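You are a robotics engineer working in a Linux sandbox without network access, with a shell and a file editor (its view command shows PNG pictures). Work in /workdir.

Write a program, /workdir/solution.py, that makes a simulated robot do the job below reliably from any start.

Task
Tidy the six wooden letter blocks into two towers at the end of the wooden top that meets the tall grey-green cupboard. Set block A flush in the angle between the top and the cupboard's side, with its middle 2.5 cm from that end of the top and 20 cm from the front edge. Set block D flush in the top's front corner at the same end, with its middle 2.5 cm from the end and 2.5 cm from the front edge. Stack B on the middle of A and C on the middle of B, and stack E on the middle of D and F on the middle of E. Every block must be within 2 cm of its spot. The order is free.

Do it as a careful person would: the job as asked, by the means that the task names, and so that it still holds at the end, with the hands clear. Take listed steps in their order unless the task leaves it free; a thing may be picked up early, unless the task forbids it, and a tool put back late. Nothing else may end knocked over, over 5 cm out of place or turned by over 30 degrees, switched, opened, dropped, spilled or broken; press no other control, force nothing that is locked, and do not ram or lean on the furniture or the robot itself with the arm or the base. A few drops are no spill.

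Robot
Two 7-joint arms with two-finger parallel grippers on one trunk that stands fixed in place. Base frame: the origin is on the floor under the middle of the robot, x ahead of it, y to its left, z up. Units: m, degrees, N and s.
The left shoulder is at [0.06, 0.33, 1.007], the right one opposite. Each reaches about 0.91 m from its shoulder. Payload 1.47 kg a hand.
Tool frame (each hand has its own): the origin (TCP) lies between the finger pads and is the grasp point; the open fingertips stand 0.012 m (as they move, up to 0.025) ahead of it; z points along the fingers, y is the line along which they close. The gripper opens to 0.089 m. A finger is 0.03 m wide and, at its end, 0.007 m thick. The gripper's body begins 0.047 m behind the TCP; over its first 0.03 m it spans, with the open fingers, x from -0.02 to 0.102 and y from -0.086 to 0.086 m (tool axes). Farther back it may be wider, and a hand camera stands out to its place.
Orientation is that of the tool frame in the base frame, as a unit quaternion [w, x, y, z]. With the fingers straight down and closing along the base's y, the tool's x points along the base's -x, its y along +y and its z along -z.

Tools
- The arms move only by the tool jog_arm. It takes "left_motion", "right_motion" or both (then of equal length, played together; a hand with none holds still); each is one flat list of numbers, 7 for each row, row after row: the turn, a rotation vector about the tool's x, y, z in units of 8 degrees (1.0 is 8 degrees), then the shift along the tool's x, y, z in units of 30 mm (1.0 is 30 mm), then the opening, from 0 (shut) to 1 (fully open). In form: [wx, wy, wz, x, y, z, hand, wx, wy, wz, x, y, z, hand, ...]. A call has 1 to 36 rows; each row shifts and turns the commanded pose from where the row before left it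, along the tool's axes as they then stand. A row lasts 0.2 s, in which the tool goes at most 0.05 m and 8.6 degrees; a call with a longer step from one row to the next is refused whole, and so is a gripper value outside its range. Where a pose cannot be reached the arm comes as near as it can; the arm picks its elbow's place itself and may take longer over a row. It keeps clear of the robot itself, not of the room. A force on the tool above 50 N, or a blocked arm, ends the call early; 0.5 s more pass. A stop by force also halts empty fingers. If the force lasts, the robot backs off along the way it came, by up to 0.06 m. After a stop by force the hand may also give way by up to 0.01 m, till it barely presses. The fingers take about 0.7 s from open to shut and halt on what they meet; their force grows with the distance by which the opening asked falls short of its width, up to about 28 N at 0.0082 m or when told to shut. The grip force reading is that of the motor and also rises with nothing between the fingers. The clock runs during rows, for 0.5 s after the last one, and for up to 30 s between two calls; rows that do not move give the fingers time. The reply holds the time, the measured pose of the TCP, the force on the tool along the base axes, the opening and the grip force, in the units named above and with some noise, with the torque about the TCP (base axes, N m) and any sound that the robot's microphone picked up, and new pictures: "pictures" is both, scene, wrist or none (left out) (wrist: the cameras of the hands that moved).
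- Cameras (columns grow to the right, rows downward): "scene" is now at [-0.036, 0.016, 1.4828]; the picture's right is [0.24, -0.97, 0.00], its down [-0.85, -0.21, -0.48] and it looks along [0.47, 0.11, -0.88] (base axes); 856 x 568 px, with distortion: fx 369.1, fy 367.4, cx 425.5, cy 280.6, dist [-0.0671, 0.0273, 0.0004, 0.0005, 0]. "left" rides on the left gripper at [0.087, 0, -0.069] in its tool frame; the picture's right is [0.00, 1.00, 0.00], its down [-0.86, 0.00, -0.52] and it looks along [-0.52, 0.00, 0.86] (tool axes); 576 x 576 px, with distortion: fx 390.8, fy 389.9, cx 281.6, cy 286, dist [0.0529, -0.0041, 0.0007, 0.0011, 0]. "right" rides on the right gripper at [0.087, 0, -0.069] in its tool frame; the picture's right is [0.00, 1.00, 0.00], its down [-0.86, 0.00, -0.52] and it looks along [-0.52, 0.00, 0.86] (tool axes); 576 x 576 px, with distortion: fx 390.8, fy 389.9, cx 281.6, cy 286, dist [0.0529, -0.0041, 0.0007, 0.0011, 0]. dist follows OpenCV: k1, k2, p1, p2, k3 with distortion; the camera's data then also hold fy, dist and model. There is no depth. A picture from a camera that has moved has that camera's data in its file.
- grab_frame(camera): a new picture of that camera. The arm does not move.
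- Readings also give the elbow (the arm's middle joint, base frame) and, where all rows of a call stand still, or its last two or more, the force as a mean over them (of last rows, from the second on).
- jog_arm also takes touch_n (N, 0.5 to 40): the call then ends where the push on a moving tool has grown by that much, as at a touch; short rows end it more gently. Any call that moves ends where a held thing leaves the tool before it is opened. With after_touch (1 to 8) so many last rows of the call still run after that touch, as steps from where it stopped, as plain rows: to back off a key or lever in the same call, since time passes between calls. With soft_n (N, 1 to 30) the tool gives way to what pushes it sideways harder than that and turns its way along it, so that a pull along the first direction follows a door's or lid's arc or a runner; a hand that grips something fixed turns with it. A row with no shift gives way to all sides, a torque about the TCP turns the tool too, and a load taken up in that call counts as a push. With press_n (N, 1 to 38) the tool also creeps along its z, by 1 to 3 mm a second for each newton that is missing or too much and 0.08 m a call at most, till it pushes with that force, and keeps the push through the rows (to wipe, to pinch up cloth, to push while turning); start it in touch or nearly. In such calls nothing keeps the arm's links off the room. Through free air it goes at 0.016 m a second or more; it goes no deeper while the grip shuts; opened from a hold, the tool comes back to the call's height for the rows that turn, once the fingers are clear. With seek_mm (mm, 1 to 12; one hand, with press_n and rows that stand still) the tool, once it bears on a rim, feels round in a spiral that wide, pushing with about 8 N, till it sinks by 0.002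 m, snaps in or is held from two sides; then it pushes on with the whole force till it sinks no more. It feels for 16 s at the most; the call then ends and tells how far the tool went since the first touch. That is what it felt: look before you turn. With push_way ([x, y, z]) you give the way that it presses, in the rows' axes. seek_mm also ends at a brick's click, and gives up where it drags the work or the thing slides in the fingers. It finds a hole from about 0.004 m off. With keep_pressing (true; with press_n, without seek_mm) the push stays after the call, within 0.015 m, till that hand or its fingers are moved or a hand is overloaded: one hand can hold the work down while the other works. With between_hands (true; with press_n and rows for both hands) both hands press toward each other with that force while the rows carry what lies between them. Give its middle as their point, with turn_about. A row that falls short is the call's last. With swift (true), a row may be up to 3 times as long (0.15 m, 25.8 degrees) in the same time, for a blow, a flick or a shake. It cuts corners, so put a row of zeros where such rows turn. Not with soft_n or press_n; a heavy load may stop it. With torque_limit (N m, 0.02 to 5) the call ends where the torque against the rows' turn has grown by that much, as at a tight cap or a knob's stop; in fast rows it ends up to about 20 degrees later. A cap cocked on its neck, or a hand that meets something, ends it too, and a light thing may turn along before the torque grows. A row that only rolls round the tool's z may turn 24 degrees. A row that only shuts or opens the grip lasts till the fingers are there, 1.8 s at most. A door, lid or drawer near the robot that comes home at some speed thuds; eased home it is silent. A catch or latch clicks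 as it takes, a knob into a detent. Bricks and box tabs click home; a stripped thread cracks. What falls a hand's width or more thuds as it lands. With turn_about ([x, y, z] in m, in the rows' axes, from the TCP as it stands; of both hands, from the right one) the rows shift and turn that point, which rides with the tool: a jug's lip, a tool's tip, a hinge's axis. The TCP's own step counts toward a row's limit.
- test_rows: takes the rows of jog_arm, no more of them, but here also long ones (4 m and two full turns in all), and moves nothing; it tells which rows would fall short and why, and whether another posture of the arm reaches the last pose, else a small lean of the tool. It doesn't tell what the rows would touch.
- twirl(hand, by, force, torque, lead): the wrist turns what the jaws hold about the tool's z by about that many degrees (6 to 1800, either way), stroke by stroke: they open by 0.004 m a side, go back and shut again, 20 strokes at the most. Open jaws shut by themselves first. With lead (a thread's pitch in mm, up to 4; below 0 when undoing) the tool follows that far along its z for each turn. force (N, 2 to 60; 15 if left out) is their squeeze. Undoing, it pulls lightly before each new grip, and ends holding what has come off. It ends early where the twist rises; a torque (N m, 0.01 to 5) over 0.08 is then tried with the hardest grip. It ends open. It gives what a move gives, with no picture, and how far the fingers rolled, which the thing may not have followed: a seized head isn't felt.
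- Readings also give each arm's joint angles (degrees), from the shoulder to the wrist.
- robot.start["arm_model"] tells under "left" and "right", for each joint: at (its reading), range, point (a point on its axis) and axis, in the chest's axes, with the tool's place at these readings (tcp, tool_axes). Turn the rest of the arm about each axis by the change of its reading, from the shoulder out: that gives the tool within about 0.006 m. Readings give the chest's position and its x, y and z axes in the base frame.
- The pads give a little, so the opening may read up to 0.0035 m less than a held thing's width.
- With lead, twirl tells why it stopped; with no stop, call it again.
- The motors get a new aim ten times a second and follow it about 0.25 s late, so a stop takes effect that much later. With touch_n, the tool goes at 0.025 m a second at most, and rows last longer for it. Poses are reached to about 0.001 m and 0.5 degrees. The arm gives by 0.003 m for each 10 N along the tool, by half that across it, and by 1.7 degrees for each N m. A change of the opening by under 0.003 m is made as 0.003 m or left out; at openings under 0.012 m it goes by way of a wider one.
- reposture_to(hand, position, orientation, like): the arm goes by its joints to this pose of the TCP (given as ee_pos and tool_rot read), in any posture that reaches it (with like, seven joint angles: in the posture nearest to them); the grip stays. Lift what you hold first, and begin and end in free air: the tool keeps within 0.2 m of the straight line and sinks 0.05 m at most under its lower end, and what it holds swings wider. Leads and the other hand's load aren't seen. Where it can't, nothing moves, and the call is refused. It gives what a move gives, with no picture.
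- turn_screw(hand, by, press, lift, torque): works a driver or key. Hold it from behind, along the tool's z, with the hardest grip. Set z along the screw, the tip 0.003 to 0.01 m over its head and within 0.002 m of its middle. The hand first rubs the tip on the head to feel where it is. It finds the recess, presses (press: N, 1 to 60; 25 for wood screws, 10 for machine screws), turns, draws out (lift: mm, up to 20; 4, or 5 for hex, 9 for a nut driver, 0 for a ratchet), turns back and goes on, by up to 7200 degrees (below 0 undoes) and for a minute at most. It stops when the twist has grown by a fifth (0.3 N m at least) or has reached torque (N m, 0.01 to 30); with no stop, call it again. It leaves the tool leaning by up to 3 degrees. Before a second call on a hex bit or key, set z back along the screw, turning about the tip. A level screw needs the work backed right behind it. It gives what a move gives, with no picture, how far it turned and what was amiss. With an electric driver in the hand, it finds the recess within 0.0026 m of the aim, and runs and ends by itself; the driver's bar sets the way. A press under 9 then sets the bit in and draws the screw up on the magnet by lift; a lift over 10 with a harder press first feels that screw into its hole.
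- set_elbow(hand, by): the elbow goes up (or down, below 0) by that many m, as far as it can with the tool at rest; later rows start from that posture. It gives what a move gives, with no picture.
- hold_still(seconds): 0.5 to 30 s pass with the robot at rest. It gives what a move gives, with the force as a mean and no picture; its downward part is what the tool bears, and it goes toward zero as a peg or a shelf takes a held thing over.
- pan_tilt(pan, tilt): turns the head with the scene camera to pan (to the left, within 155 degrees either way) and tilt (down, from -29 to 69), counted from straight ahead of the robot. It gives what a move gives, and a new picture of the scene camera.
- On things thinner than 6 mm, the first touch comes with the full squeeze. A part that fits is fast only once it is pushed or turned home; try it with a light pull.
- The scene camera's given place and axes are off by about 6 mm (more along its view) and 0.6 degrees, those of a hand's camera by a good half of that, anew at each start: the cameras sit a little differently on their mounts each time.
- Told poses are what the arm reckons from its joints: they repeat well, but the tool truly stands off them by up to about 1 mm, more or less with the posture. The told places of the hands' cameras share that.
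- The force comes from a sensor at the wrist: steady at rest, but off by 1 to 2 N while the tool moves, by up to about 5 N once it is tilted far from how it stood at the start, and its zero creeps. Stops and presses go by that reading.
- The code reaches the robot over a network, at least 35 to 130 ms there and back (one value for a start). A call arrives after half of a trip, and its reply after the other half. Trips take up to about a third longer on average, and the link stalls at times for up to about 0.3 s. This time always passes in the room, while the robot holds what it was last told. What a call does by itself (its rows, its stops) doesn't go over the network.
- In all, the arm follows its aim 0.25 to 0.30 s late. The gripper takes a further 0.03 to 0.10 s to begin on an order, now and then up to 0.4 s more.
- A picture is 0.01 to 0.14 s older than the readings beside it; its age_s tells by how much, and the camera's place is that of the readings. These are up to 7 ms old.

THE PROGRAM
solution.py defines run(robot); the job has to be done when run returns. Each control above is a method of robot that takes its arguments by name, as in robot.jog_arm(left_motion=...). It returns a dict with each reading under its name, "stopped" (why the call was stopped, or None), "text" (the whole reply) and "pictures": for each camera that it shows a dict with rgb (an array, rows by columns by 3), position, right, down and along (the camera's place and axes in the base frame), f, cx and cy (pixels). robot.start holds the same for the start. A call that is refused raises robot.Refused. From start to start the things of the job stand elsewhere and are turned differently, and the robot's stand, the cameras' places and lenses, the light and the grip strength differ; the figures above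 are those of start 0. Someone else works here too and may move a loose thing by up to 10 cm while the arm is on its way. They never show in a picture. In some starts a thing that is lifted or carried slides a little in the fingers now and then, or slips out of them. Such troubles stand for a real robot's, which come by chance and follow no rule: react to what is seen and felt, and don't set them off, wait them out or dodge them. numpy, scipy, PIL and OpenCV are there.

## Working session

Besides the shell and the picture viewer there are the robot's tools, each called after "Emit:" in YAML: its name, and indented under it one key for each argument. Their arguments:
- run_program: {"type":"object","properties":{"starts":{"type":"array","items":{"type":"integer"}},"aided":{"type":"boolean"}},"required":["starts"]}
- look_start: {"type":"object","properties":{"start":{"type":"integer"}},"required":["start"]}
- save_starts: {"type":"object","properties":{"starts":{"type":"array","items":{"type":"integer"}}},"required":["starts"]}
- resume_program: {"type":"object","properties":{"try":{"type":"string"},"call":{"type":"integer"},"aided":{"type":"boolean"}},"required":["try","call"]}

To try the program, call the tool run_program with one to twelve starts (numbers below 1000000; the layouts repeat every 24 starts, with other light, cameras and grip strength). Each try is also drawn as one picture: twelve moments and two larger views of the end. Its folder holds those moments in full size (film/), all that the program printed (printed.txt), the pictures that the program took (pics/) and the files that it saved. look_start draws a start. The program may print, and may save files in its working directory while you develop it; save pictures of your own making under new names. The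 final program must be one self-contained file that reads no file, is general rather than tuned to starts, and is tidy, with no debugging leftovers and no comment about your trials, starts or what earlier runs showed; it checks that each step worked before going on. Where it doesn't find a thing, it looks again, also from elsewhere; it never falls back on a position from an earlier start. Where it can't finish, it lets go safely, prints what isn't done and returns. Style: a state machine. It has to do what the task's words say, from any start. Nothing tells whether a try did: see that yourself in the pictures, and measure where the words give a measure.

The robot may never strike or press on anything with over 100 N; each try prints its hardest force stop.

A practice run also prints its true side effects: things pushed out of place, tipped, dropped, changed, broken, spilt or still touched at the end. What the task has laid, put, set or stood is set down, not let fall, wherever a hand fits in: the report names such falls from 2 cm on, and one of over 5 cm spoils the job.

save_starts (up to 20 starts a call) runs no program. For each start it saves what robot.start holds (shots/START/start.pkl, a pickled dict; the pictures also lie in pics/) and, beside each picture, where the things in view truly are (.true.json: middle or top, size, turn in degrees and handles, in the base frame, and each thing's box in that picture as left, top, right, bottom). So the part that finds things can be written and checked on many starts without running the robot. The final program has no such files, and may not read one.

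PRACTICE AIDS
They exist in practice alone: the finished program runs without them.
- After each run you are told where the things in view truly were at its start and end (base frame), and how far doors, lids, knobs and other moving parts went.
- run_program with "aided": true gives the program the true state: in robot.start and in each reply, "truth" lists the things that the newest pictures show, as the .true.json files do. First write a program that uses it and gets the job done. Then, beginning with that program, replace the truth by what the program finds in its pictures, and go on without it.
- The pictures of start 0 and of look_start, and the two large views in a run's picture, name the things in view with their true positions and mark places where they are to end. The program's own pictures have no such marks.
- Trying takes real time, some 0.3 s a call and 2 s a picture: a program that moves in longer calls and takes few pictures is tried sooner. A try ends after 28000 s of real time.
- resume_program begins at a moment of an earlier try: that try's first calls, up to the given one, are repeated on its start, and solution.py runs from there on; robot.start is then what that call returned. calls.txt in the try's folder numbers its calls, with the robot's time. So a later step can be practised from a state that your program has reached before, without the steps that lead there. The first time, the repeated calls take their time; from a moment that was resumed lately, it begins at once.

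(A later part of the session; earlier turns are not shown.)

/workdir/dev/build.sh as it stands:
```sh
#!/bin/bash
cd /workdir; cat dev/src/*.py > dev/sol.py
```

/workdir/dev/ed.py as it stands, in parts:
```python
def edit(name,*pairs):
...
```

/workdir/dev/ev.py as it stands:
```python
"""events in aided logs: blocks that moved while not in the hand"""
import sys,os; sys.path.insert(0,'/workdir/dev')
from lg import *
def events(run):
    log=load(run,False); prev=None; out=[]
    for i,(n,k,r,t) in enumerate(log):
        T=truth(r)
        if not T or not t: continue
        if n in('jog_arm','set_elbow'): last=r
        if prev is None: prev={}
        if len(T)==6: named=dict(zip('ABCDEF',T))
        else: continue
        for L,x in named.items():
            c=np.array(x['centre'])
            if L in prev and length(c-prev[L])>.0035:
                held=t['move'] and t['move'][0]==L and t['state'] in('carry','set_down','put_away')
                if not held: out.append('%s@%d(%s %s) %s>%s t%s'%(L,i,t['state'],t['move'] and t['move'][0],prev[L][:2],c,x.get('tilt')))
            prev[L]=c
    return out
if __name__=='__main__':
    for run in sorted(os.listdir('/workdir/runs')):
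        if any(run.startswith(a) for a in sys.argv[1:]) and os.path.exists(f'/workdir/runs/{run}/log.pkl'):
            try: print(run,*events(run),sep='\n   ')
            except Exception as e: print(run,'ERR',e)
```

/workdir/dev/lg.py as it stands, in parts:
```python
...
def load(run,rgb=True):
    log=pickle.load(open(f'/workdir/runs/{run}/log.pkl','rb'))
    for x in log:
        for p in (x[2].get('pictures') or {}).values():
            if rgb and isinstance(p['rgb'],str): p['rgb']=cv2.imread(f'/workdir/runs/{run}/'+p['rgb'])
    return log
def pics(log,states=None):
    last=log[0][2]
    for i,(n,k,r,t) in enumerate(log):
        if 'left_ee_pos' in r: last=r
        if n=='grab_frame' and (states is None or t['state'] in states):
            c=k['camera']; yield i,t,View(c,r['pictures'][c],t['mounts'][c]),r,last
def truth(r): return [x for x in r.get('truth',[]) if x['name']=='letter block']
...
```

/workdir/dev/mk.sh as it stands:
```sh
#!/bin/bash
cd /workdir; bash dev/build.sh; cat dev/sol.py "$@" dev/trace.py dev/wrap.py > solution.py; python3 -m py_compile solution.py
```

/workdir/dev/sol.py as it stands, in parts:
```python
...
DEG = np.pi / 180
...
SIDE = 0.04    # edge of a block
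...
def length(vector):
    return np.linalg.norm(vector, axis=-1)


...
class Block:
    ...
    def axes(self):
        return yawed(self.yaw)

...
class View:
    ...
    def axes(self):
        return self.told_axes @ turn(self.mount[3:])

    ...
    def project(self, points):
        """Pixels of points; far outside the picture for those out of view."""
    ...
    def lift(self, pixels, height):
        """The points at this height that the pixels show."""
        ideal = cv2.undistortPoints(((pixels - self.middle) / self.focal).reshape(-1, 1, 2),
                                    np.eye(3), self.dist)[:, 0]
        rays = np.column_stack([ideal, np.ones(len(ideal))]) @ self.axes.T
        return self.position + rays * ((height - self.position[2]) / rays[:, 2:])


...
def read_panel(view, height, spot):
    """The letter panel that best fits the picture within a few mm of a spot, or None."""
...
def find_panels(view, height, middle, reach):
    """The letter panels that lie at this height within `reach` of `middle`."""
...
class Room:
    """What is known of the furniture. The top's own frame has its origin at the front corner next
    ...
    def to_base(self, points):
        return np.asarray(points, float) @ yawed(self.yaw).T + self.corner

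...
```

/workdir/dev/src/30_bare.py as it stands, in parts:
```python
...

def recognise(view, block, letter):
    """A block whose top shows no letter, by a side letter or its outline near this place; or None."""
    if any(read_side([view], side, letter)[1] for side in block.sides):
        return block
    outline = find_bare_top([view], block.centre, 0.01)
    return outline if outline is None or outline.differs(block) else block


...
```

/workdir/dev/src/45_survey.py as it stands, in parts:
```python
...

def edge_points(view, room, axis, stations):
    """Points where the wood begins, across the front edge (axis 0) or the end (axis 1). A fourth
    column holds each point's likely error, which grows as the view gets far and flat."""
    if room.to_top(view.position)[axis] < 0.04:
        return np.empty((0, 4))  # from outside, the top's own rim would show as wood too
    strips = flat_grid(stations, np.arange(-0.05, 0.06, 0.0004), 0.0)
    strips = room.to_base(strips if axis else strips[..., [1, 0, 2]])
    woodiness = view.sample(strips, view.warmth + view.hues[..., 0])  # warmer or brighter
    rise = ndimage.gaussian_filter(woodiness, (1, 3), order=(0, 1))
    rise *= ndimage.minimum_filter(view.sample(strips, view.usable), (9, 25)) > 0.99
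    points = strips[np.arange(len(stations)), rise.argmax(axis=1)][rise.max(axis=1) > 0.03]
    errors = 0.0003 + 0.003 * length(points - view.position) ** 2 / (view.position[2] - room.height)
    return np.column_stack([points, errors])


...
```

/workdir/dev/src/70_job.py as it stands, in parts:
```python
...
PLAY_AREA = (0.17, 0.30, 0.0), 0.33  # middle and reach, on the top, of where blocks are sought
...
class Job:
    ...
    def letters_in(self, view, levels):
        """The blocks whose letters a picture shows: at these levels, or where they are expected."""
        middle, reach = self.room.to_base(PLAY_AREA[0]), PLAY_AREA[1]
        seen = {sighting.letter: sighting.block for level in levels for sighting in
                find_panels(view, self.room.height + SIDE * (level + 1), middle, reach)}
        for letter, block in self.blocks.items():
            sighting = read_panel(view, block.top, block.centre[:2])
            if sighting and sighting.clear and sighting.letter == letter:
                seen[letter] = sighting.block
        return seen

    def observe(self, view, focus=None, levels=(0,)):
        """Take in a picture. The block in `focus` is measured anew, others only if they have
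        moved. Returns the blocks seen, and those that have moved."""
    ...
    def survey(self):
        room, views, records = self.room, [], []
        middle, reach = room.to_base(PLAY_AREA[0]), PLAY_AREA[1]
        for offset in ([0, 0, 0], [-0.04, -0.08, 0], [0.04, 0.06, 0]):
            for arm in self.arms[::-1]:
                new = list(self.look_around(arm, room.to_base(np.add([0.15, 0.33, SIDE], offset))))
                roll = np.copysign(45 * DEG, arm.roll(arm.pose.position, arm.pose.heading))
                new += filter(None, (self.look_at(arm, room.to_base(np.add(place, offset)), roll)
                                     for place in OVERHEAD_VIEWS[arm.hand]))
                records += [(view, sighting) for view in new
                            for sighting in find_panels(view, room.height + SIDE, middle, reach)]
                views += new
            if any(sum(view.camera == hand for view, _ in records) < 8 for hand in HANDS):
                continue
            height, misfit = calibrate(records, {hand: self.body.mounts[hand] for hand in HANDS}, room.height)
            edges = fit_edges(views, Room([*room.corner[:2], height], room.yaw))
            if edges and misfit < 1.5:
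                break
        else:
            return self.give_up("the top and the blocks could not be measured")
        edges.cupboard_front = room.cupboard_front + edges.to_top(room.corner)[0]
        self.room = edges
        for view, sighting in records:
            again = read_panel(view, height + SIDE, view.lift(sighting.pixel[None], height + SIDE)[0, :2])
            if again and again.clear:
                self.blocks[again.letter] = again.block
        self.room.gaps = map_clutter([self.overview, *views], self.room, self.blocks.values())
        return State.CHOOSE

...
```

Emit:
run_program:
  starts: [7,8,9,10,11,12,13,14]
  aided: true

```text
start 7: the program ran to its end; ended at 282 s after 113 calls; force stops 0; side effects: none; picture: runs/015_start7/film.png
truly, at the start (base frame, m): letter block middle [0.6, 0.24, 0.87], turned 90.0 degrees; letter block middle [0.6, 0.06, 0.87], turned 90.0 degrees; letter block middle [0.48, 0.06, 0.87], turned 90.0 degrees; letter block middle [0.48, 0.24, 0.87], turned 90.0 degrees; letter block middle [0.593, 0.157, 0.87], turned 54.0 degrees; letter block middle [0.504, 0.169, 0.87], turned -41.0 degrees; used nappy middle [0.51, 0.35, 0.877]; baby scale tare button middle [0.594, 0.48, 0.877], slid to -0.0 (shut 0.0, open 0.002); fresh nappy middle [0.5, 0.53, 0.861]; wipes warmer power button middle [0.711, 0.13, 0.87], slid to -0.0 (shut 0.0, open 0.002); linen cupboard door middle [0.538, -0.484, 1.07], turned to 0.0 degrees (shut 0.0, open 100.0)
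truly, at the end (base frame, m): letter block middle [0.606, -0.198, 0.87], turned -90.0 degrees; letter block middle [0.606, -0.197, 0.91], turned -90.0 degrees; letter block middle [0.606, -0.199, 0.95], turned -179.0 degrees; letter block middle [0.432, -0.198, 0.87], turned 0.0 degrees; letter block middle [0.433, -0.199, 0.91], turned 0.0 degrees; letter block middle [0.435, -0.198, 0.95], turned -90.0 degrees; linen cupboard door middle [0.538, -0.484, 1.07], turned to 0.0 degrees (shut 0.0, open 100.0); fresh nappy middle [0.5, 0.53, 0.861]; used nappy middle [0.51, 0.35, 0.877]; baby scale tare button middle [0.594, 0.48, 0.877], slid to -0.0 (shut 0.0, open 0.002); bath thermometer middle [0.49, 0.736, 0.862], turned 90.0 degrees
truly, parts that move: baby scale tare button slides from 0 (shut) to 2 (open) mm: -0 at the start, -0 to -0 on the way, -0 at the end; wipes warmer power button slides from 0 (shut) to 2 (open) mm: -0 at the start, -0 to -0 on the way, -0 at the end; linen cupboard door turns from 0 (shut) to 100 (open) degrees: 0 at the start, 0 to 0 on the way, 0 at the end; wipes warmer lid turns from 0 (shut) to 105 (open) degrees: -0 at the start, -0 to -0 on the way, -0 at the end; bath thermometer power button slides from 0 (shut) to 2 (open) mm: -0 at the start, -0 to -0 on the way, -0 at the end; cleaning cupboard door turns from 0 (shut) to 100 (open) degrees: 0 at the start, 0 to 0 on the way, 0 at the end
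room [ 0.4058 -0.2227  0.8503] 0.03 0.082 ABCDEF
38 A:l l26 h-90>90 
49 B:l l33 h-90>90 
62 C:l l33 h5>90 
73 D:l l13 h-90>-180 
84 E:l l13 h144>90 
96 F:l l13 h-131>-180 
Both towers stand.
cpu 39

start 8: the program ran to its end; ended at 299 s after 120 calls; force stops 0; side effects: none; picture: runs/015_start8/film.png
truly, at the start (base frame, m): letter block middle [0.659, 0.135, 0.87], turned -94.0 degrees; letter block middle [0.662, -0.041, 0.87], turned -6.0 degrees; letter block middle [0.531, -0.022, 0.87], turned 162.0 degrees; letter block middle [0.53, 0.146, 0.87], turned 90.0 degrees; letter block middle [0.668, 0.058, 0.87], turned 169.0 degrees; letter block middle [0.548, 0.047, 0.87], turned 100.0 degrees; used nappy middle [0.56, 0.3, 0.877]
truly, at the end (base frame, m): letter block middle [0.657, -0.248, 0.87], turned 90.0 degrees; letter block middle [0.657, -0.248, 0.91], turned -180.0 degrees; letter block middle [0.657, -0.247, 0.95], turned 180.0 degrees; letter block middle [0.482, -0.249, 0.87], turned 90.0 degrees; letter block middle [0.483, -0.248, 0.91], turned 90.0 degrees; letter block middle [0.483, -0.247, 0.95], turned 90.0 degrees; linen cupboard door middle [0.588, -0.534, 1.07], turned to 0.0 degrees (shut 0.0, open 100.0); fresh nappy middle [0.55, 0.48, 0.861]; used nappy middle [0.56, 0.3, 0.877]; bath thermometer power button middle [0.54, 0.645, 0.875], slid to -0.0 (shut 0.0, open 0.002); bath thermometer middle [0.54, 0.686, 0.862], turned 90.0 degrees; baby scale tare button middle [0.644, 0.43, 0.877], slid to -0.0 (shut 0.0, open 0.002)
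truly, parts that move: bath thermometer power button slides from 0 (shut) to 2 (open) mm: -0 at the start, -0 to -0 on the way, -0 at the end; linen cupboard door turns from 0 (shut) to 100 (open) degrees: 0 at the start, 0 to 0 on the way, 0 at the end; baby scale tare button slides from 0 (shut) to 2 (open) mm: -0 at the start, -0 to -0 on the way, -0 at the end; wipes warmer power button slides from 0 (shut) to 2 (open) mm: -0 at the start, -0 to -0 on the way, -0 at the end; wipes warmer lid turns from 0 (shut) to 105 (open) degrees: -0 at the start, -0 to -0 on the way, -0 at the end; cleaning cupboard door turns from 0 (shut) to 100 (open) degrees: 0 at the start, 0 to 0 on the way, 0 at the end
room [ 0.4561 -0.2741  0.8485] -0.07 0.114 ABCDEF
38 A:r l26 h-94>90 
51 B:r l26 h-96>90 
64 C:r l26 h72>90 
75 D:r l0 h-90>-90 
86 E:r l13 h170>90 
98 F:r l0 h-80>-90 
100 approach>SEARCH
102 search>CHOOSE
102 F:r l0 h-84>-90 
Both towers stand.
cpu 44

start 9: the program ran to its end; ended at 316 s after 128 calls; force stops 0; side effects: none; picture: runs/015_start9/film.png
truly, at the start (base frame, m): letter block middle [0.6, 0.307, 0.87], turned 90.0 degrees; letter block middle [0.6, 0.127, 0.87], turned 90.0 degrees; letter block middle [0.48, 0.127, 0.87], turned 90.0 degrees; letter block middle [0.48, 0.307, 0.87], turned 90.0 degrees; letter block middle [0.61, 0.217, 0.87], turned 90.0 degrees; letter block middle [0.504, 0.235, 0.87], turned 154.0 degrees; bath thermometer power button middle [0.49, 0.745, 0.875], slid to -0.0 (shut 0.0, open 0.002); bath thermometer middle [0.49, 0.786, 0.862], turned 90.0 degrees; fresh nappy middle [0.5, 0.58, 0.861]; linen cupboard door middle [0.538, -0.434, 1.07], turned to 0.0 degrees (shut 0.0, open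 100.0)
truly, at the end (base frame, m): letter block middle [0.606, -0.146, 0.87], turned -90.0 degrees; letter block middle [0.607, -0.144, 0.91], turned 90.0 degrees; letter block middle [0.608, -0.143, 0.95], turned -180.0 degrees; letter block middle [0.431, -0.146, 0.87], turned 0.0 degrees; letter block middle [0.431, -0.146, 0.91], turned 0.0 degrees; letter block middle [0.431, -0.145, 0.95], turned 90.0 degrees; linen cupboard door middle [0.538, -0.434, 1.07], turned to 0.0 degrees (shut 0.0, open 100.0); used nappy middle [0.51, 0.4, 0.877]; fresh nappy middle [0.5, 0.58, 0.861]; baby scale tare button middle [0.594, 0.53, 0.877], slid to -0.0 (shut 0.0, open 0.002)
truly, parts that move: bath thermometer power button slides from 0 (shut) to 2 (open) mm: -0 at the start, -0 to -0 on the way, -0 at the end; linen cupboard door turns from 0 (shut) to 100 (open) degrees: 0 at the start, 0 to 0 on the way, 0 at the end; baby scale tare button slides from 0 (shut) to 2 (open) mm: -0 at the start, -0 to -0 on the way, -0 at the end; wipes warmer power button slides from 0 (shut) to 2 (open) mm: -0 at the start, -0 to -0 on the way, -0 at the end; wipes warmer lid turns from 0 (shut) to 105 (open) degrees: -0 at the start, -0 to -0 on the way, -0 at the end; top care drawer slides from 0 (shut) to 376 (open) mm: 0 at the start, 0 to 0 on the way, 0 at the end; cleaning cupboard door turns from 0 (shut) to 100 (open) degrees: 0 at the start, 0 to 0 on the way, 0 at the end
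room [ 0.4059 -0.1715  0.8501] -0.03 0.064 ABCDEF
38 A:l l26 h-90>90 
49 B:l l26 h90>90 
60 C:l l26 h0>90 
71 D:l l26 h-90>180 
82 E:l l26 h-90>180 
93 F:l l13 h154>90 
   [99 jog_arm t=245.1] heard: thud | stopped in row 7 (left hand): the held thing left the tool; the commanded pose is now the measured one
99 carry>DROPPED
102 dropped>CHOOSE
102 choose>INSPECT
110 inspect {} 0
110 F:l l13 h160>90 
Both towers stand.
cpu 50

start 10: the program ran to its end; ended at 272 s after 111 calls; force stops 0; side effects: none; picture: runs/015_start10/film.png
truly, at the start (base frame, m): letter block middle [0.605, 0.177, 0.87], turned -86.0 degrees; letter block middle [0.6, 0.014, 0.87], turned 90.0 degrees; letter block middle [0.48, 0.014, 0.87], turned 90.0 degrees; letter block middle [0.48, 0.194, 0.87], turned 90.0 degrees; letter block middle [0.605, 0.093, 0.87], turned 50.0 degrees; letter block middle [0.507, 0.095, 0.87], turned -129.0 degrees; bath thermometer power button middle [0.49, 0.695, 0.875], slid to -0.0 (shut 0.0, open 0.002); bath thermometer middle [0.49, 0.736, 0.862], turned 90.0 degrees; fresh nappy middle [0.5, 0.53, 0.861]; baby scale tare button middle [0.594, 0.48, 0.877], slid to -0.0 (shut 0.0, open 0.002); used nappy middle [0.51, 0.35, 0.877]; linen cupboard door middle [0.538, -0.484, 1.07], turned to 0.0 degrees (shut 0.0, open 100.0)
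truly, at the end (base frame, m): letter block middle [0.606, -0.2, 0.87], turned 90.0 degrees; letter block middle [0.606, -0.199, 0.91], turned 90.0 degrees; letter block middle [0.606, -0.197, 0.95], turned 90.0 degrees; letter block middle [0.431, -0.2, 0.87], turned 89.0 degrees; letter block middle [0.431, -0.2, 0.91], turned 0.0 degrees; letter block middle [0.431, -0.198, 0.95], turned 180.0 degrees; linen cupboard door middle [0.538, -0.484, 1.07], turned to 0.0 degrees (shut 0.0, open 100.0); fresh nappy middle [0.5, 0.53, 0.861]; used nappy middle [0.51, 0.35, 0.877]; baby scale tare button middle [0.594, 0.48, 0.877], slid to -0.0 (shut 0.0, open 0.002); bath thermometer middle [0.49, 0.736, 0.862], turned 90.0 degrees; folded bath towel middle [0.724, -0.382, 1.032], turned -90.0 degrees
truly, parts that move: bath thermometer power button slides from 0 (shut) to 2 (open) mm: -0 at the start, -0 to -0 on the way, -0 at the end; baby scale tare button slides from 0 (shut) to 2 (open) mm: -0 at the start, -0 to -0 on the way, -0 at the end; linen cupboard door turns from 0 (shut) to 100 (open) degrees: 0 at the start, 0 to 0 on the way, 0 at the end; wipes warmer power button slides from 0 (shut) to 2 (open) mm: -0 at the start, -0 to -0 on the way, -0 at the end; wipes warmer lid turns from 0 (shut) to 105 (open) degrees: -0 at the start, -0 to -0 on the way, -0 at the end; cleaning cupboard door turns from 0 (shut) to 100 (open) degrees: 0 at the start, 0 to 0 on the way, 0 at the end
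room [ 0.4054 -0.2244  0.8479] -0.13 0.093 ABCDEF
38 A:l l26 h-86>90 
49 B:l l40 h90>90 
60 C:l l33 h90>90 
71 D:l l13 h180>180 
82 E:l l13 h140>90 
94 F:l l13 h141>90 
Both towers stand.
cpu 38

start 11: the program ran to its end; ended at 250 s after 112 calls; force stops 0; side effects: none; picture: runs/015_start11/film.png
truly, at the start (base frame, m): letter block middle [0.6, 0.18, 0.87], turned 90.0 degrees; letter block middle [0.6, 0.0, 0.87], turned 90.0 degrees; letter block middle [0.48, 0.0, 0.87], turned 90.0 degrees; letter block middle [0.48, 0.18, 0.87], turned 90.0 degrees; letter block middle [0.59, 0.086, 0.87], turned 149.0 degrees; letter block middle [0.497, 0.077, 0.87], turned -114.0 degrees; bath thermometer power button middle [0.49, 0.695, 0.875], slid to -0.0 (shut 0.0, open 0.002); bath thermometer middle [0.49, 0.736, 0.862], turned 90.0 degrees; fresh nappy middle [0.5, 0.53, 0.861]; baby scale tare button middle [0.594, 0.48, 0.877], slid to -0.0 (shut 0.0, open 0.002); used nappy middle [0.51, 0.35, 0.877]; linen cupboard door middle [0.538, -0.484, 1.07], turned to 0.0 degrees (shut 0.0, open 100.0)
truly, at the end (base frame, m): letter block middle [0.607, -0.198, 0.87], turned -90.0 degrees; letter block middle [0.608, -0.199, 0.91], turned 90.0 degrees; letter block middle [0.607, -0.198, 0.95], turned 90.0 degrees; letter block middle [0.43, -0.198, 0.87], turned 90.0 degrees; letter block middle [0.431, -0.198, 0.91], turned 89.0 degrees; letter block middle [0.43, -0.199, 0.95], turned 180.0 degrees; linen cupboard door middle [0.538, -0.484, 1.07], turned to 0.0 degrees (shut 0.0, open 100.0); fresh nappy middle [0.5, 0.53, 0.861]; used nappy middle [0.51, 0.35, 0.877]; baby scale tare button middle [0.594, 0.48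, 0.877], slid to -0.0 (shut 0.0, open 0.002); bath thermometer middle [0.49, 0.736, 0.862], turned 90.0 degrees
truly, parts that move: bath thermometer power button slides from 0 (shut) to 2 (open) mm: -0 at the start, -0 to -0 on the way, -0 at the end; baby scale tare button slides from 0 (shut) to 2 (open) mm: -0 at the start, -0 to -0 on the way, -0 at the end; linen cupboard door turns from 0 (shut) to 100 (open) degrees: 0 at the start, 0 to 0 on the way, 0 at the end; wipes warmer power button slides from 0 (shut) to 2 (open) mm: -0 at the start, -0 to -0 on the way, -0 at the end; wipes warmer lid turns from 0 (shut) to 105 (open) degrees: -0 at the start, -0 to -0 on the way, -0 at the end; cleaning cupboard door turns from 0 (shut) to 100 (open) degrees: 0 at the start, 0 to 0 on the way, 0 at the end
room [ 0.4058 -0.2235  0.8496] -0.05 0.1 ABCDEF
38 A:l l26 h-90>90 
49 B:l l26 h90>90 
60 C:l l33 h101>90 
62 approach>CHOOSE
62 C:l l33 h93>90 
73 D:l l0 h-180>180 
84 E:l l0 h-121>180 
95 F:l l0 h-114>180 
Both towers stand.
cpu 39

start 12: the program ran to its end; ended at 255 s after 108 calls; force stops 0; side effects: none; picture: runs/015_start12/film.png
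truly, at the start (base frame, m): letter block middle [0.55, 0.282, 0.87], turned 90.0 degrees; letter block middle [0.55, 0.102, 0.87], turned 90.0 degrees; letter block middle [0.416, 0.1, 0.87], turned 178.0 degrees; letter block middle [0.43, 0.282, 0.87], turned 90.0 degrees; letter block middle [0.573, 0.18, 0.87], turned 142.0 degrees; letter block middle [0.44, 0.192, 0.87], turned 90.0 degrees; used nappy middle [0.46, 0.4, 0.877]; baby scale tare button middle [0.544, 0.53, 0.877], slid to -0.0 (shut 0.0, open 0.002); fresh nappy middle [0.45, 0.58, 0.861]; wipes warmer power button middle [0.661, 0.18, 0.87], slid to -0.0 (shut 0.0, open 0.002); linen cupboard door middle [0.488, -0.434, 1.07], turned to 0.0 degrees (shut 0.0, open 100.0)
truly, at the end (base frame, m): letter block middle [0.556, -0.147, 0.87], turned -90.0 degrees; letter block middle [0.556, -0.147, 0.91], turned 90.0 degrees; letter block middle [0.556, -0.147, 0.95], turned -90.0 degrees; letter block middle [0.38, -0.148, 0.87], turned 0.0 degrees; letter block middle [0.38, -0.148, 0.91], turned 90.0 degrees; letter block middle [0.38, -0.147, 0.95], turned 90.0 degrees; linen cupboard door middle [0.488, -0.434, 1.07], turned to 0.0 degrees (shut 0.0, open 100.0); folded bath towel middle [0.674, -0.332, 1.032], turned -90.0 degrees; folded bath towel middle [0.677, -0.329, 0.97], turned -89.0 degrees; wipes warmer lid middle [0.739, 0.11, 0.959], turned to -0.0 degrees (shut 0.0, open 105.0); folded bath towel middle [0.677, -0.333, 0.908], turned -91.0 degrees
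truly, parts that move: baby scale tare button slides from 0 (shut) to 2 (open) mm: -0 at the start, -0 to -0 on the way, -0 at the end; wipes warmer power button slides from 0 (shut) to 2 (open) mm: -0 at the start, -0 to -0 on the way, -0 at the end; linen cupboard door turns from 0 (shut) to 100 (open) degrees: 0 at the start, 0 to 0 on the way, 0 at the end; wipes warmer lid turns from 0 (shut) to 105 (open) degrees: -0 at the start, -0 to -0 on the way, -0 at the end; bath thermometer power button slides from 0 (shut) to 2 (open) mm: -0 at the start, -0 to -0 on the way, -0 at the end; cleaning cupboard door turns from 0 (shut) to 100 (open) degrees: 0 at the start, 0 to 0 on the way, 0 at the end
room [ 0.3561 -0.1724  0.85  ] 0.02 0.11 ABCDEF
39 A:l l26 h-90>90 
49 B:l l26 h90>90 
60 C:l l33 h-1>90 
71 D:l l0 h-90>-180 
81 E:l l0 h-128>-180 
92 F:l l0 h90>90 
Both towers stand.
cpu 38

start 13: the program ran to its end; ended at 385 s after 159 calls; force stops 0; side effects: none; picture: runs/015_start13/film.png
truly, at the start (base frame, m): letter block middle [0.55, 0.26, 0.87], turned 90.0 degrees; letter block middle [0.567, 0.068, 0.87], turned 47.0 degrees; letter block middle [0.43, 0.08, 0.87], turned 90.0 degrees; letter block middle [0.43, 0.26, 0.87], turned 90.0 degrees; letter block middle [0.56, 0.17, 0.87], turned 90.0 degrees; letter block middle [0.45, 0.175, 0.87], turned 5.0 degrees; used nappy middle [0.46, 0.4, 0.877]; baby scale tare button middle [0.544, 0.53, 0.877], slid to -0.0 (shut 0.0, open 0.002); fresh nappy middle [0.45, 0.58, 0.861]; linen cupboard door middle [0.488, -0.434, 1.07], turned to 0.0 degrees (shut 0.0, open 100.0); wipes warmer power button middle [0.661, 0.18, 0.87], slid to -0.0 (shut 0.0, open 0.002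); wipes warmer lid middle [0.739, 0.11, 0.959], turned to -0.0 degrees (shut 0.0, open 105.0); wipes warmer middle [0.737, 0.11, 0.901], turned -90.0 degrees
truly, at the end (base frame, m): letter block middle [0.556, -0.148, 0.87], turned -90.0 degrees; letter block middle [0.556, -0.148, 0.91], turned -90.0 degrees; letter block middle [0.556, -0.148, 0.95], turned -90.0 degrees; letter block middle [0.38, -0.149, 0.87], turned 0.0 degrees; letter block middle [0.38, -0.151, 0.91], turned 90.0 degrees; letter block middle [0.379, -0.151, 0.95], turned 0.0 degrees; linen cupboard door middle [0.488, -0.434, 1.07], turned to 0.0 degrees (shut 0.0, open 100.0); used nappy middle [0.46, 0.4, 0.877]; fresh nappy middle [0.45, 0.58, 0.861]; baby scale tare button middle [0.544, 0.53, 0.877], slid to -0.0 (shut 0.0, open 0.002)
truly, parts that move: baby scale tare button slides from 0 (shut) to 2 (open) mm: -0 at the start, -0 to -0 on the way, -0 at the end; linen cupboard door turns from 0 (shut) to 100 (open) degrees: 0 at the start, 0 to 0 on the way, 0 at the end; wipes warmer power button slides from 0 (shut) to 2 (open) mm: -0 at the start, -0 to -0 on the way, -0 at the end; wipes warmer lid turns from 0 (shut) to 105 (open) degrees: -0 at the start, -0 to -0 on the way, -0 at the end; bath thermometer power button slides from 0 (shut) to 2 (open) mm: -0 at the start, -0 to -0 on the way, -0 at the end; cleaning cupboard door turns from 0 (shut) to 100 (open) degrees: 0 at the start, 0 to 0 on the way, 0 at the end
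room [ 0.3552 -0.1725  0.8503] 0.01 0.103 ABCDEF
38 A:l l26 h-90>90 
48 B:l l40 h-133>90 
61 C:l l40 h0>90 
72 D:l l0 h0>-90 
82 E:l l0 h90>90 
94 F:l l0 h-175>-180 
106 C:r l40 h91>-180 [ 0.545 -0.012  0.87 ]
119 B:r l33 h89>90 [ 0.425 -0.043  0.87 ]
129 A:r l26 h91>90 
131 approach>CHOOSE
131 B:r l26 h89>90 
142 C:r l26 h91>90 
Both towers stand.
cpu 48

start 14: the program ran to its end; ended at 588 s after 228 calls; force stops 0; side effects: none; picture: runs/015_start14/film.png
truly, at the start (base frame, m): letter block middle [0.55, 0.238, 0.87], turned 90.0 degrees; letter block middle [0.533, 0.068, 0.87], turned 83.0 degrees; letter block middle [0.43, 0.058, 0.87], turned 90.0 degrees; letter block middle [0.43, 0.238, 0.87], turned 90.0 degrees; letter block middle [0.56, 0.148, 0.87], turned 90.0 degrees; letter block middle [0.431, 0.134, 0.87], turned 6.0 degrees; bath thermometer power button middle [0.44, 0.745, 0.875], slid to -0.0 (shut 0.0, open 0.002); fresh nappy middle [0.45, 0.58, 0.861]; bath thermometer middle [0.44, 0.786, 0.862], turned 90.0 degrees; linen cupboard door middle [0.488, -0.434, 1.07], turned to 0.0 degrees (shut 0.0, open 100.0); baby scale tare button middle [0.544, 0.53, 0.877], slid to -0.0 (shut 0.0, open 0.002); used nappy middle [0.46, 0.4, 0.877]; wipes warmer lid middle [0.739, 0.11, 0.959], turned to -0.0 degrees (shut 0.0, open 105.0)
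truly, at the end (base frame, m): letter block middle [0.555, -0.15, 0.87], turned -90.0 degrees; letter block middle [0.557, -0.149, 0.91], turned 90.0 degrees; letter block middle [0.558, -0.151, 0.95], turned 180.0 degrees; letter block middle [0.381, -0.147, 0.87], turned 0.0 degrees; letter block middle [0.382, -0.146, 0.91], turned 90.0 degrees; letter block middle [0.382, -0.145, 0.95], turned 0.0 degrees; linen cupboard door middle [0.488, -0.434, 1.07], turned to 0.0 degrees (shut 0.0, open 100.0); used nappy middle [0.46, 0.4, 0.877]; fresh nappy middle [0.45, 0.58, 0.861]; baby scale tare button middle [0.544, 0.53, 0.877], slid to -0.0 (shut 0.0, open 0.002)
truly, parts that move: bath thermometer power button slides from 0 (shut) to 2 (open) mm: -0 at the start, -0 to -0 on the way, -0 at the end; linen cupboard door turns from 0 (shut) to 100 (open) degrees: 0 at the start, 0 to 0 on the way, 0 at the end; baby scale tare button slides from 0 (shut) to 2 (open) mm: -0 at the start, -0 to -0 on the way, -0 at the end; wipes warmer lid turns from 0 (shut) to 105 (open) degrees: -0 at the start, -0 to -0 on the way, -0 at the end; wipes warmer power button slides from 0 (shut) to 2 (open) mm: -0 at the start, -0 to -0 on the way, -0 at the end; cleaning cupboard door turns from 0 (shut) to 100 (open) degrees: 0 at the start, 0 to 0 on the way, 0 at the end
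room [ 0.3552 -0.1717  0.8518] -0.11 0.075 ABCDEF
38 A:l l26 h-90>90 
48 B:l l40 h83>90 
59 C:l l26 h90>90 
   [64 jog_arm t=148.3] stopped in row 6 (left hand): the held thing left the tool; the commanded pose is now the measured one
64 carry>DROPPED
67 dropped>CHOOSE
67 choose>SEARCH
75 search>INSPECT
83 inspect {'C': 40} 0
83 C:l l0 h-140>0 [0.486 0.048 0.872]
91 grasp>CHOOSE
91 choose>SEARCH
99 search>INSPECT
107 inspect {'C': -142} 0
107 C:l l33TIP h-142>-90 [ 0.485 -0.042  0.872]
117 choose>INSPECT
125 inspect {'C': -90} 0
125 C:l l0 h0>-90 [ 0.485 -0.042  0.872]
135 choose>INSPECT
143 inspect {'C': -180} 0
143 C:l l-50TIP h0>0 [ 0.455 -0.012  0.872]
154 choose>INSPECT
162 inspect {} 0
162 C:l l33 h0>90 
173 D:l l13 h-90>180 
183 E:l l13 h90>90 
195 F:l l13 h96>90 
   [200 jog_arm t=526.0] stopped in row 5 (left hand): the held thing left the tool; the commanded pose is now the measured one
200 carry>DROPPED
203 dropped>CHOOSE
203 choose>INSPECT
211 inspect {} 0
211 F:l l13 h-174>180 
Both towers stand.
cpu 145
```

```bash
cd /workdir; export OMP_NUM_THREADS=1; python3 dev/ev.py 014 015; python3 - <<'E'
import sys; sys.path.insert(0,'dev')
from lg import *
log=load('015_start13',False)
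for i in range(40,135):
    n,k,r,t=log[i]
    if n=='grab_frame':
        print(i,t['state'],t['move'][0],k['camera'],{L:(b[0]*1000).round().astype(int).tolist()+[round(b[1]/DEG)] for L,b in t['blocks'].items() if L in 'AB'}, len(truth(r)))
E
```

```text
014_start17
014_start3
   A@39(approach A) [0.75  0.179]>[0.693 0.171 0.87 ] t0
014_start5
015_start10
015_start11
   C@61(approach C) [0.48 0.  ]>[0.539 0.    0.87 ] t0
015_start12
   B@73(approach D) [0.55  0.102]>[ 0.556 -0.147  0.91 ] t0
   C@73(approach D) [0.416 0.1  ]>[ 0.556 -0.147  0.95 ] t0
015_start13
015_start14
   C@87(grasp C) [0.475 0.059]>[0.396 0.078 0.87 ] t90
015_start7
015_start8
   F@99(approach F) [0.548 0.047]>[0.63  0.029 0.87 ] t0
   F@100(approach F) [0.63  0.029]>[0.645 0.026 0.87 ] t0
015_start9
40 approach A left {'A': [549, 260, 870, 90], 'B': [566, 68, 870, 47]} 6
48 check A left {'A': [555, -147, 870, 90], 'B': [566, 68, 870, 47]} 6
51 approach B left {'A': [555, -148, 870, -90], 'B': [566, 68, 870, 47]} 6
56 set_down B left {'A': [555, -148, 870, -90], 'B': [567, 69, 870, 46]} 6
61 check B left {'A': [555, -148, 870, -90], 'B': [555, -148, 910, 90]} 6
63 approach C left {'A': [555, -148, 870, -90], 'B': [555, -149, 910, -90]} 6
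67 set_down C left {'A': [555, -148, 870, -90], 'B': [555, -149, 910, -90]} 6
72 check C left {'A': [555, -148, 870, -90], 'B': [555, -150, 910, -91]} 6
74 approach D left {'A': [555, -148, 870, -90], 'B': [555, -150, 910, -91]} 6
82 check D left {'A': [555, -148, 870, -90], 'B': [555, -150, 910, -91]} 6
85 approach E left {'A': [555, -148, 870, -90], 'B': [555, -150, 910, -91]} 6
89 set_down E left {'A': [555, -148, 870, -90], 'B': [555, -150, 910, -91]} 6
94 check E left {'A': [555, -148, 870, -90], 'B': [555, -150, 910, -91]} 6
97 approach F left {'A': [555, -148, 870, -90], 'B': [555, -150, 910, -91]} 6
101 set_down F left {'A': [555, -148, 870, -90], 'B': [555, -150, 910, -91]} 6
106 check F left {'A': [555, -148, 870, -90], 'B': [555, -150, 910, -91]} 6
111 approach C right {'A': [514, -148, 870, -89], 'B': [555, -150, 910, -91]} 6
119 check C right {'A': [514, -148, 870, -89], 'B': [555, -150, 910, -91]} 6
121 approach B right {'A': [514, -148, 870, -89], 'B': [555, -150, 910, -91]} 6
129 check B right {'A': [514, -148, 870, -89], 'B': [425, -43, 870, 90]} 6
131 approach A right {'A': [514, -148, 870, -89], 'B': [426, -43, 870, -91]} 6
133 approach B right {'A': [556, -146, 870, -90], 'B': [426, -43, 870, -91]} 6
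```

```bash
cd /workdir; export OMP_NUM_THREADS=1; python3 - <<'E'
import sys; sys.path.insert(0,'dev')
from ed import edit
edit('30_bare.py',('''def recognise(view, block, letter):''','''def is_side_of(view, seen, block):
    """Whether a block seen by its top letter is only this block's side: aslant, the two look alike."""
    outward = np.array([side.axes[:, 0] for side in block.sides])
    middles = block.centre + outward * SIDE / 2
    as_tops = view.lift(view.project(middles), seen.top)
    facing = np.sum((view.position - middles) * outward, axis=1) > 0
    return (facing & (length((as_tops - seen.centre)[:, :2]) < 0.012)).any()


def recognise(view, block, letter):'''))
edit('70_job.py',('''                seen[letter] = sighting.block
        return seen
''','''                seen[letter] = sighting.block
            elif letter in seen and is_side_of(view, seen[letter], block):
                del seen[letter]
        return seen
'''),('''        for view, sighting in records:
            again = read_panel(view, height + SIDE, view.lift(sighting.pixel[None], height + SIDE)[0, :2])
            if again and again.clear:
                self.blocks[again.letter] = again.block
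''','''        self.blocks = agreed_blocks(records, height)
'''))
edit('45_survey.py',('''def edge_points(view, room, axis, stations):''','''def agreed_blocks(records, height):
    """For each letter, the block on which its sightings agree best, as the cameras now see them."""
    places = {}
    for view, sighting in records:
        again = read_panel(view, height + SIDE, view.lift(sighting.pixel[None], height + SIDE)[0, :2])
        if again and again.clear:
            places.setdefault(again.letter, []).append(again.block)
    return {letter: min(blocks, key=lambda block: sum(map(block.apart, blocks)))
            for letter, blocks in places.items()}


def edge_points(view, room, axis, stations):'''))
E
bash dev/build.sh; python3 - <<'E'
import sys; sys.path.insert(0,'/workdir/dev')
from lg import *
import os
# all sightings in all pictures vs truth; how many are wrong and would be filtered
tot=bad=filt=lost=0
for run in sorted(os.listdir('/workdir/runs')):
    if not run.startswith(('014','015')): continue
    log=load(run)
    for i,t,v,r,last in pics(log,('approach','check','set_down','review','search','inspect')):
        T=truth(r)
        if len(T)!=6: continue
        T=dict(zip('ABCDEF',T)); room=Room(*t['room'][:2])
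        for s in find_panels(v,room.height+SIDE,room.to_base(PLAY_AREA[0]),PLAY_AREA[1]):
            tot+=1; e=length(s.block.centre-np.array(T[s.letter]['centre']))
            b=t['blocks'].get(s.letter); f=b is not None and is_side_of(v,s.block,Block(*b))
            if e>.008: bad+=1; filt+=f; print(run,i,t['state'],s.letter,round(e*1000),f,round(s.size,3),round(s.quality,2))
            elif f: lost+=1
print(tot,bad,filt,lost)
E
```

```text
015_start13 106 check A 42 True 0.939 0.72
183 1 1 0
```

```bash
cd /workdir; bash dev/mk.sh
```

```text
(no output)
```

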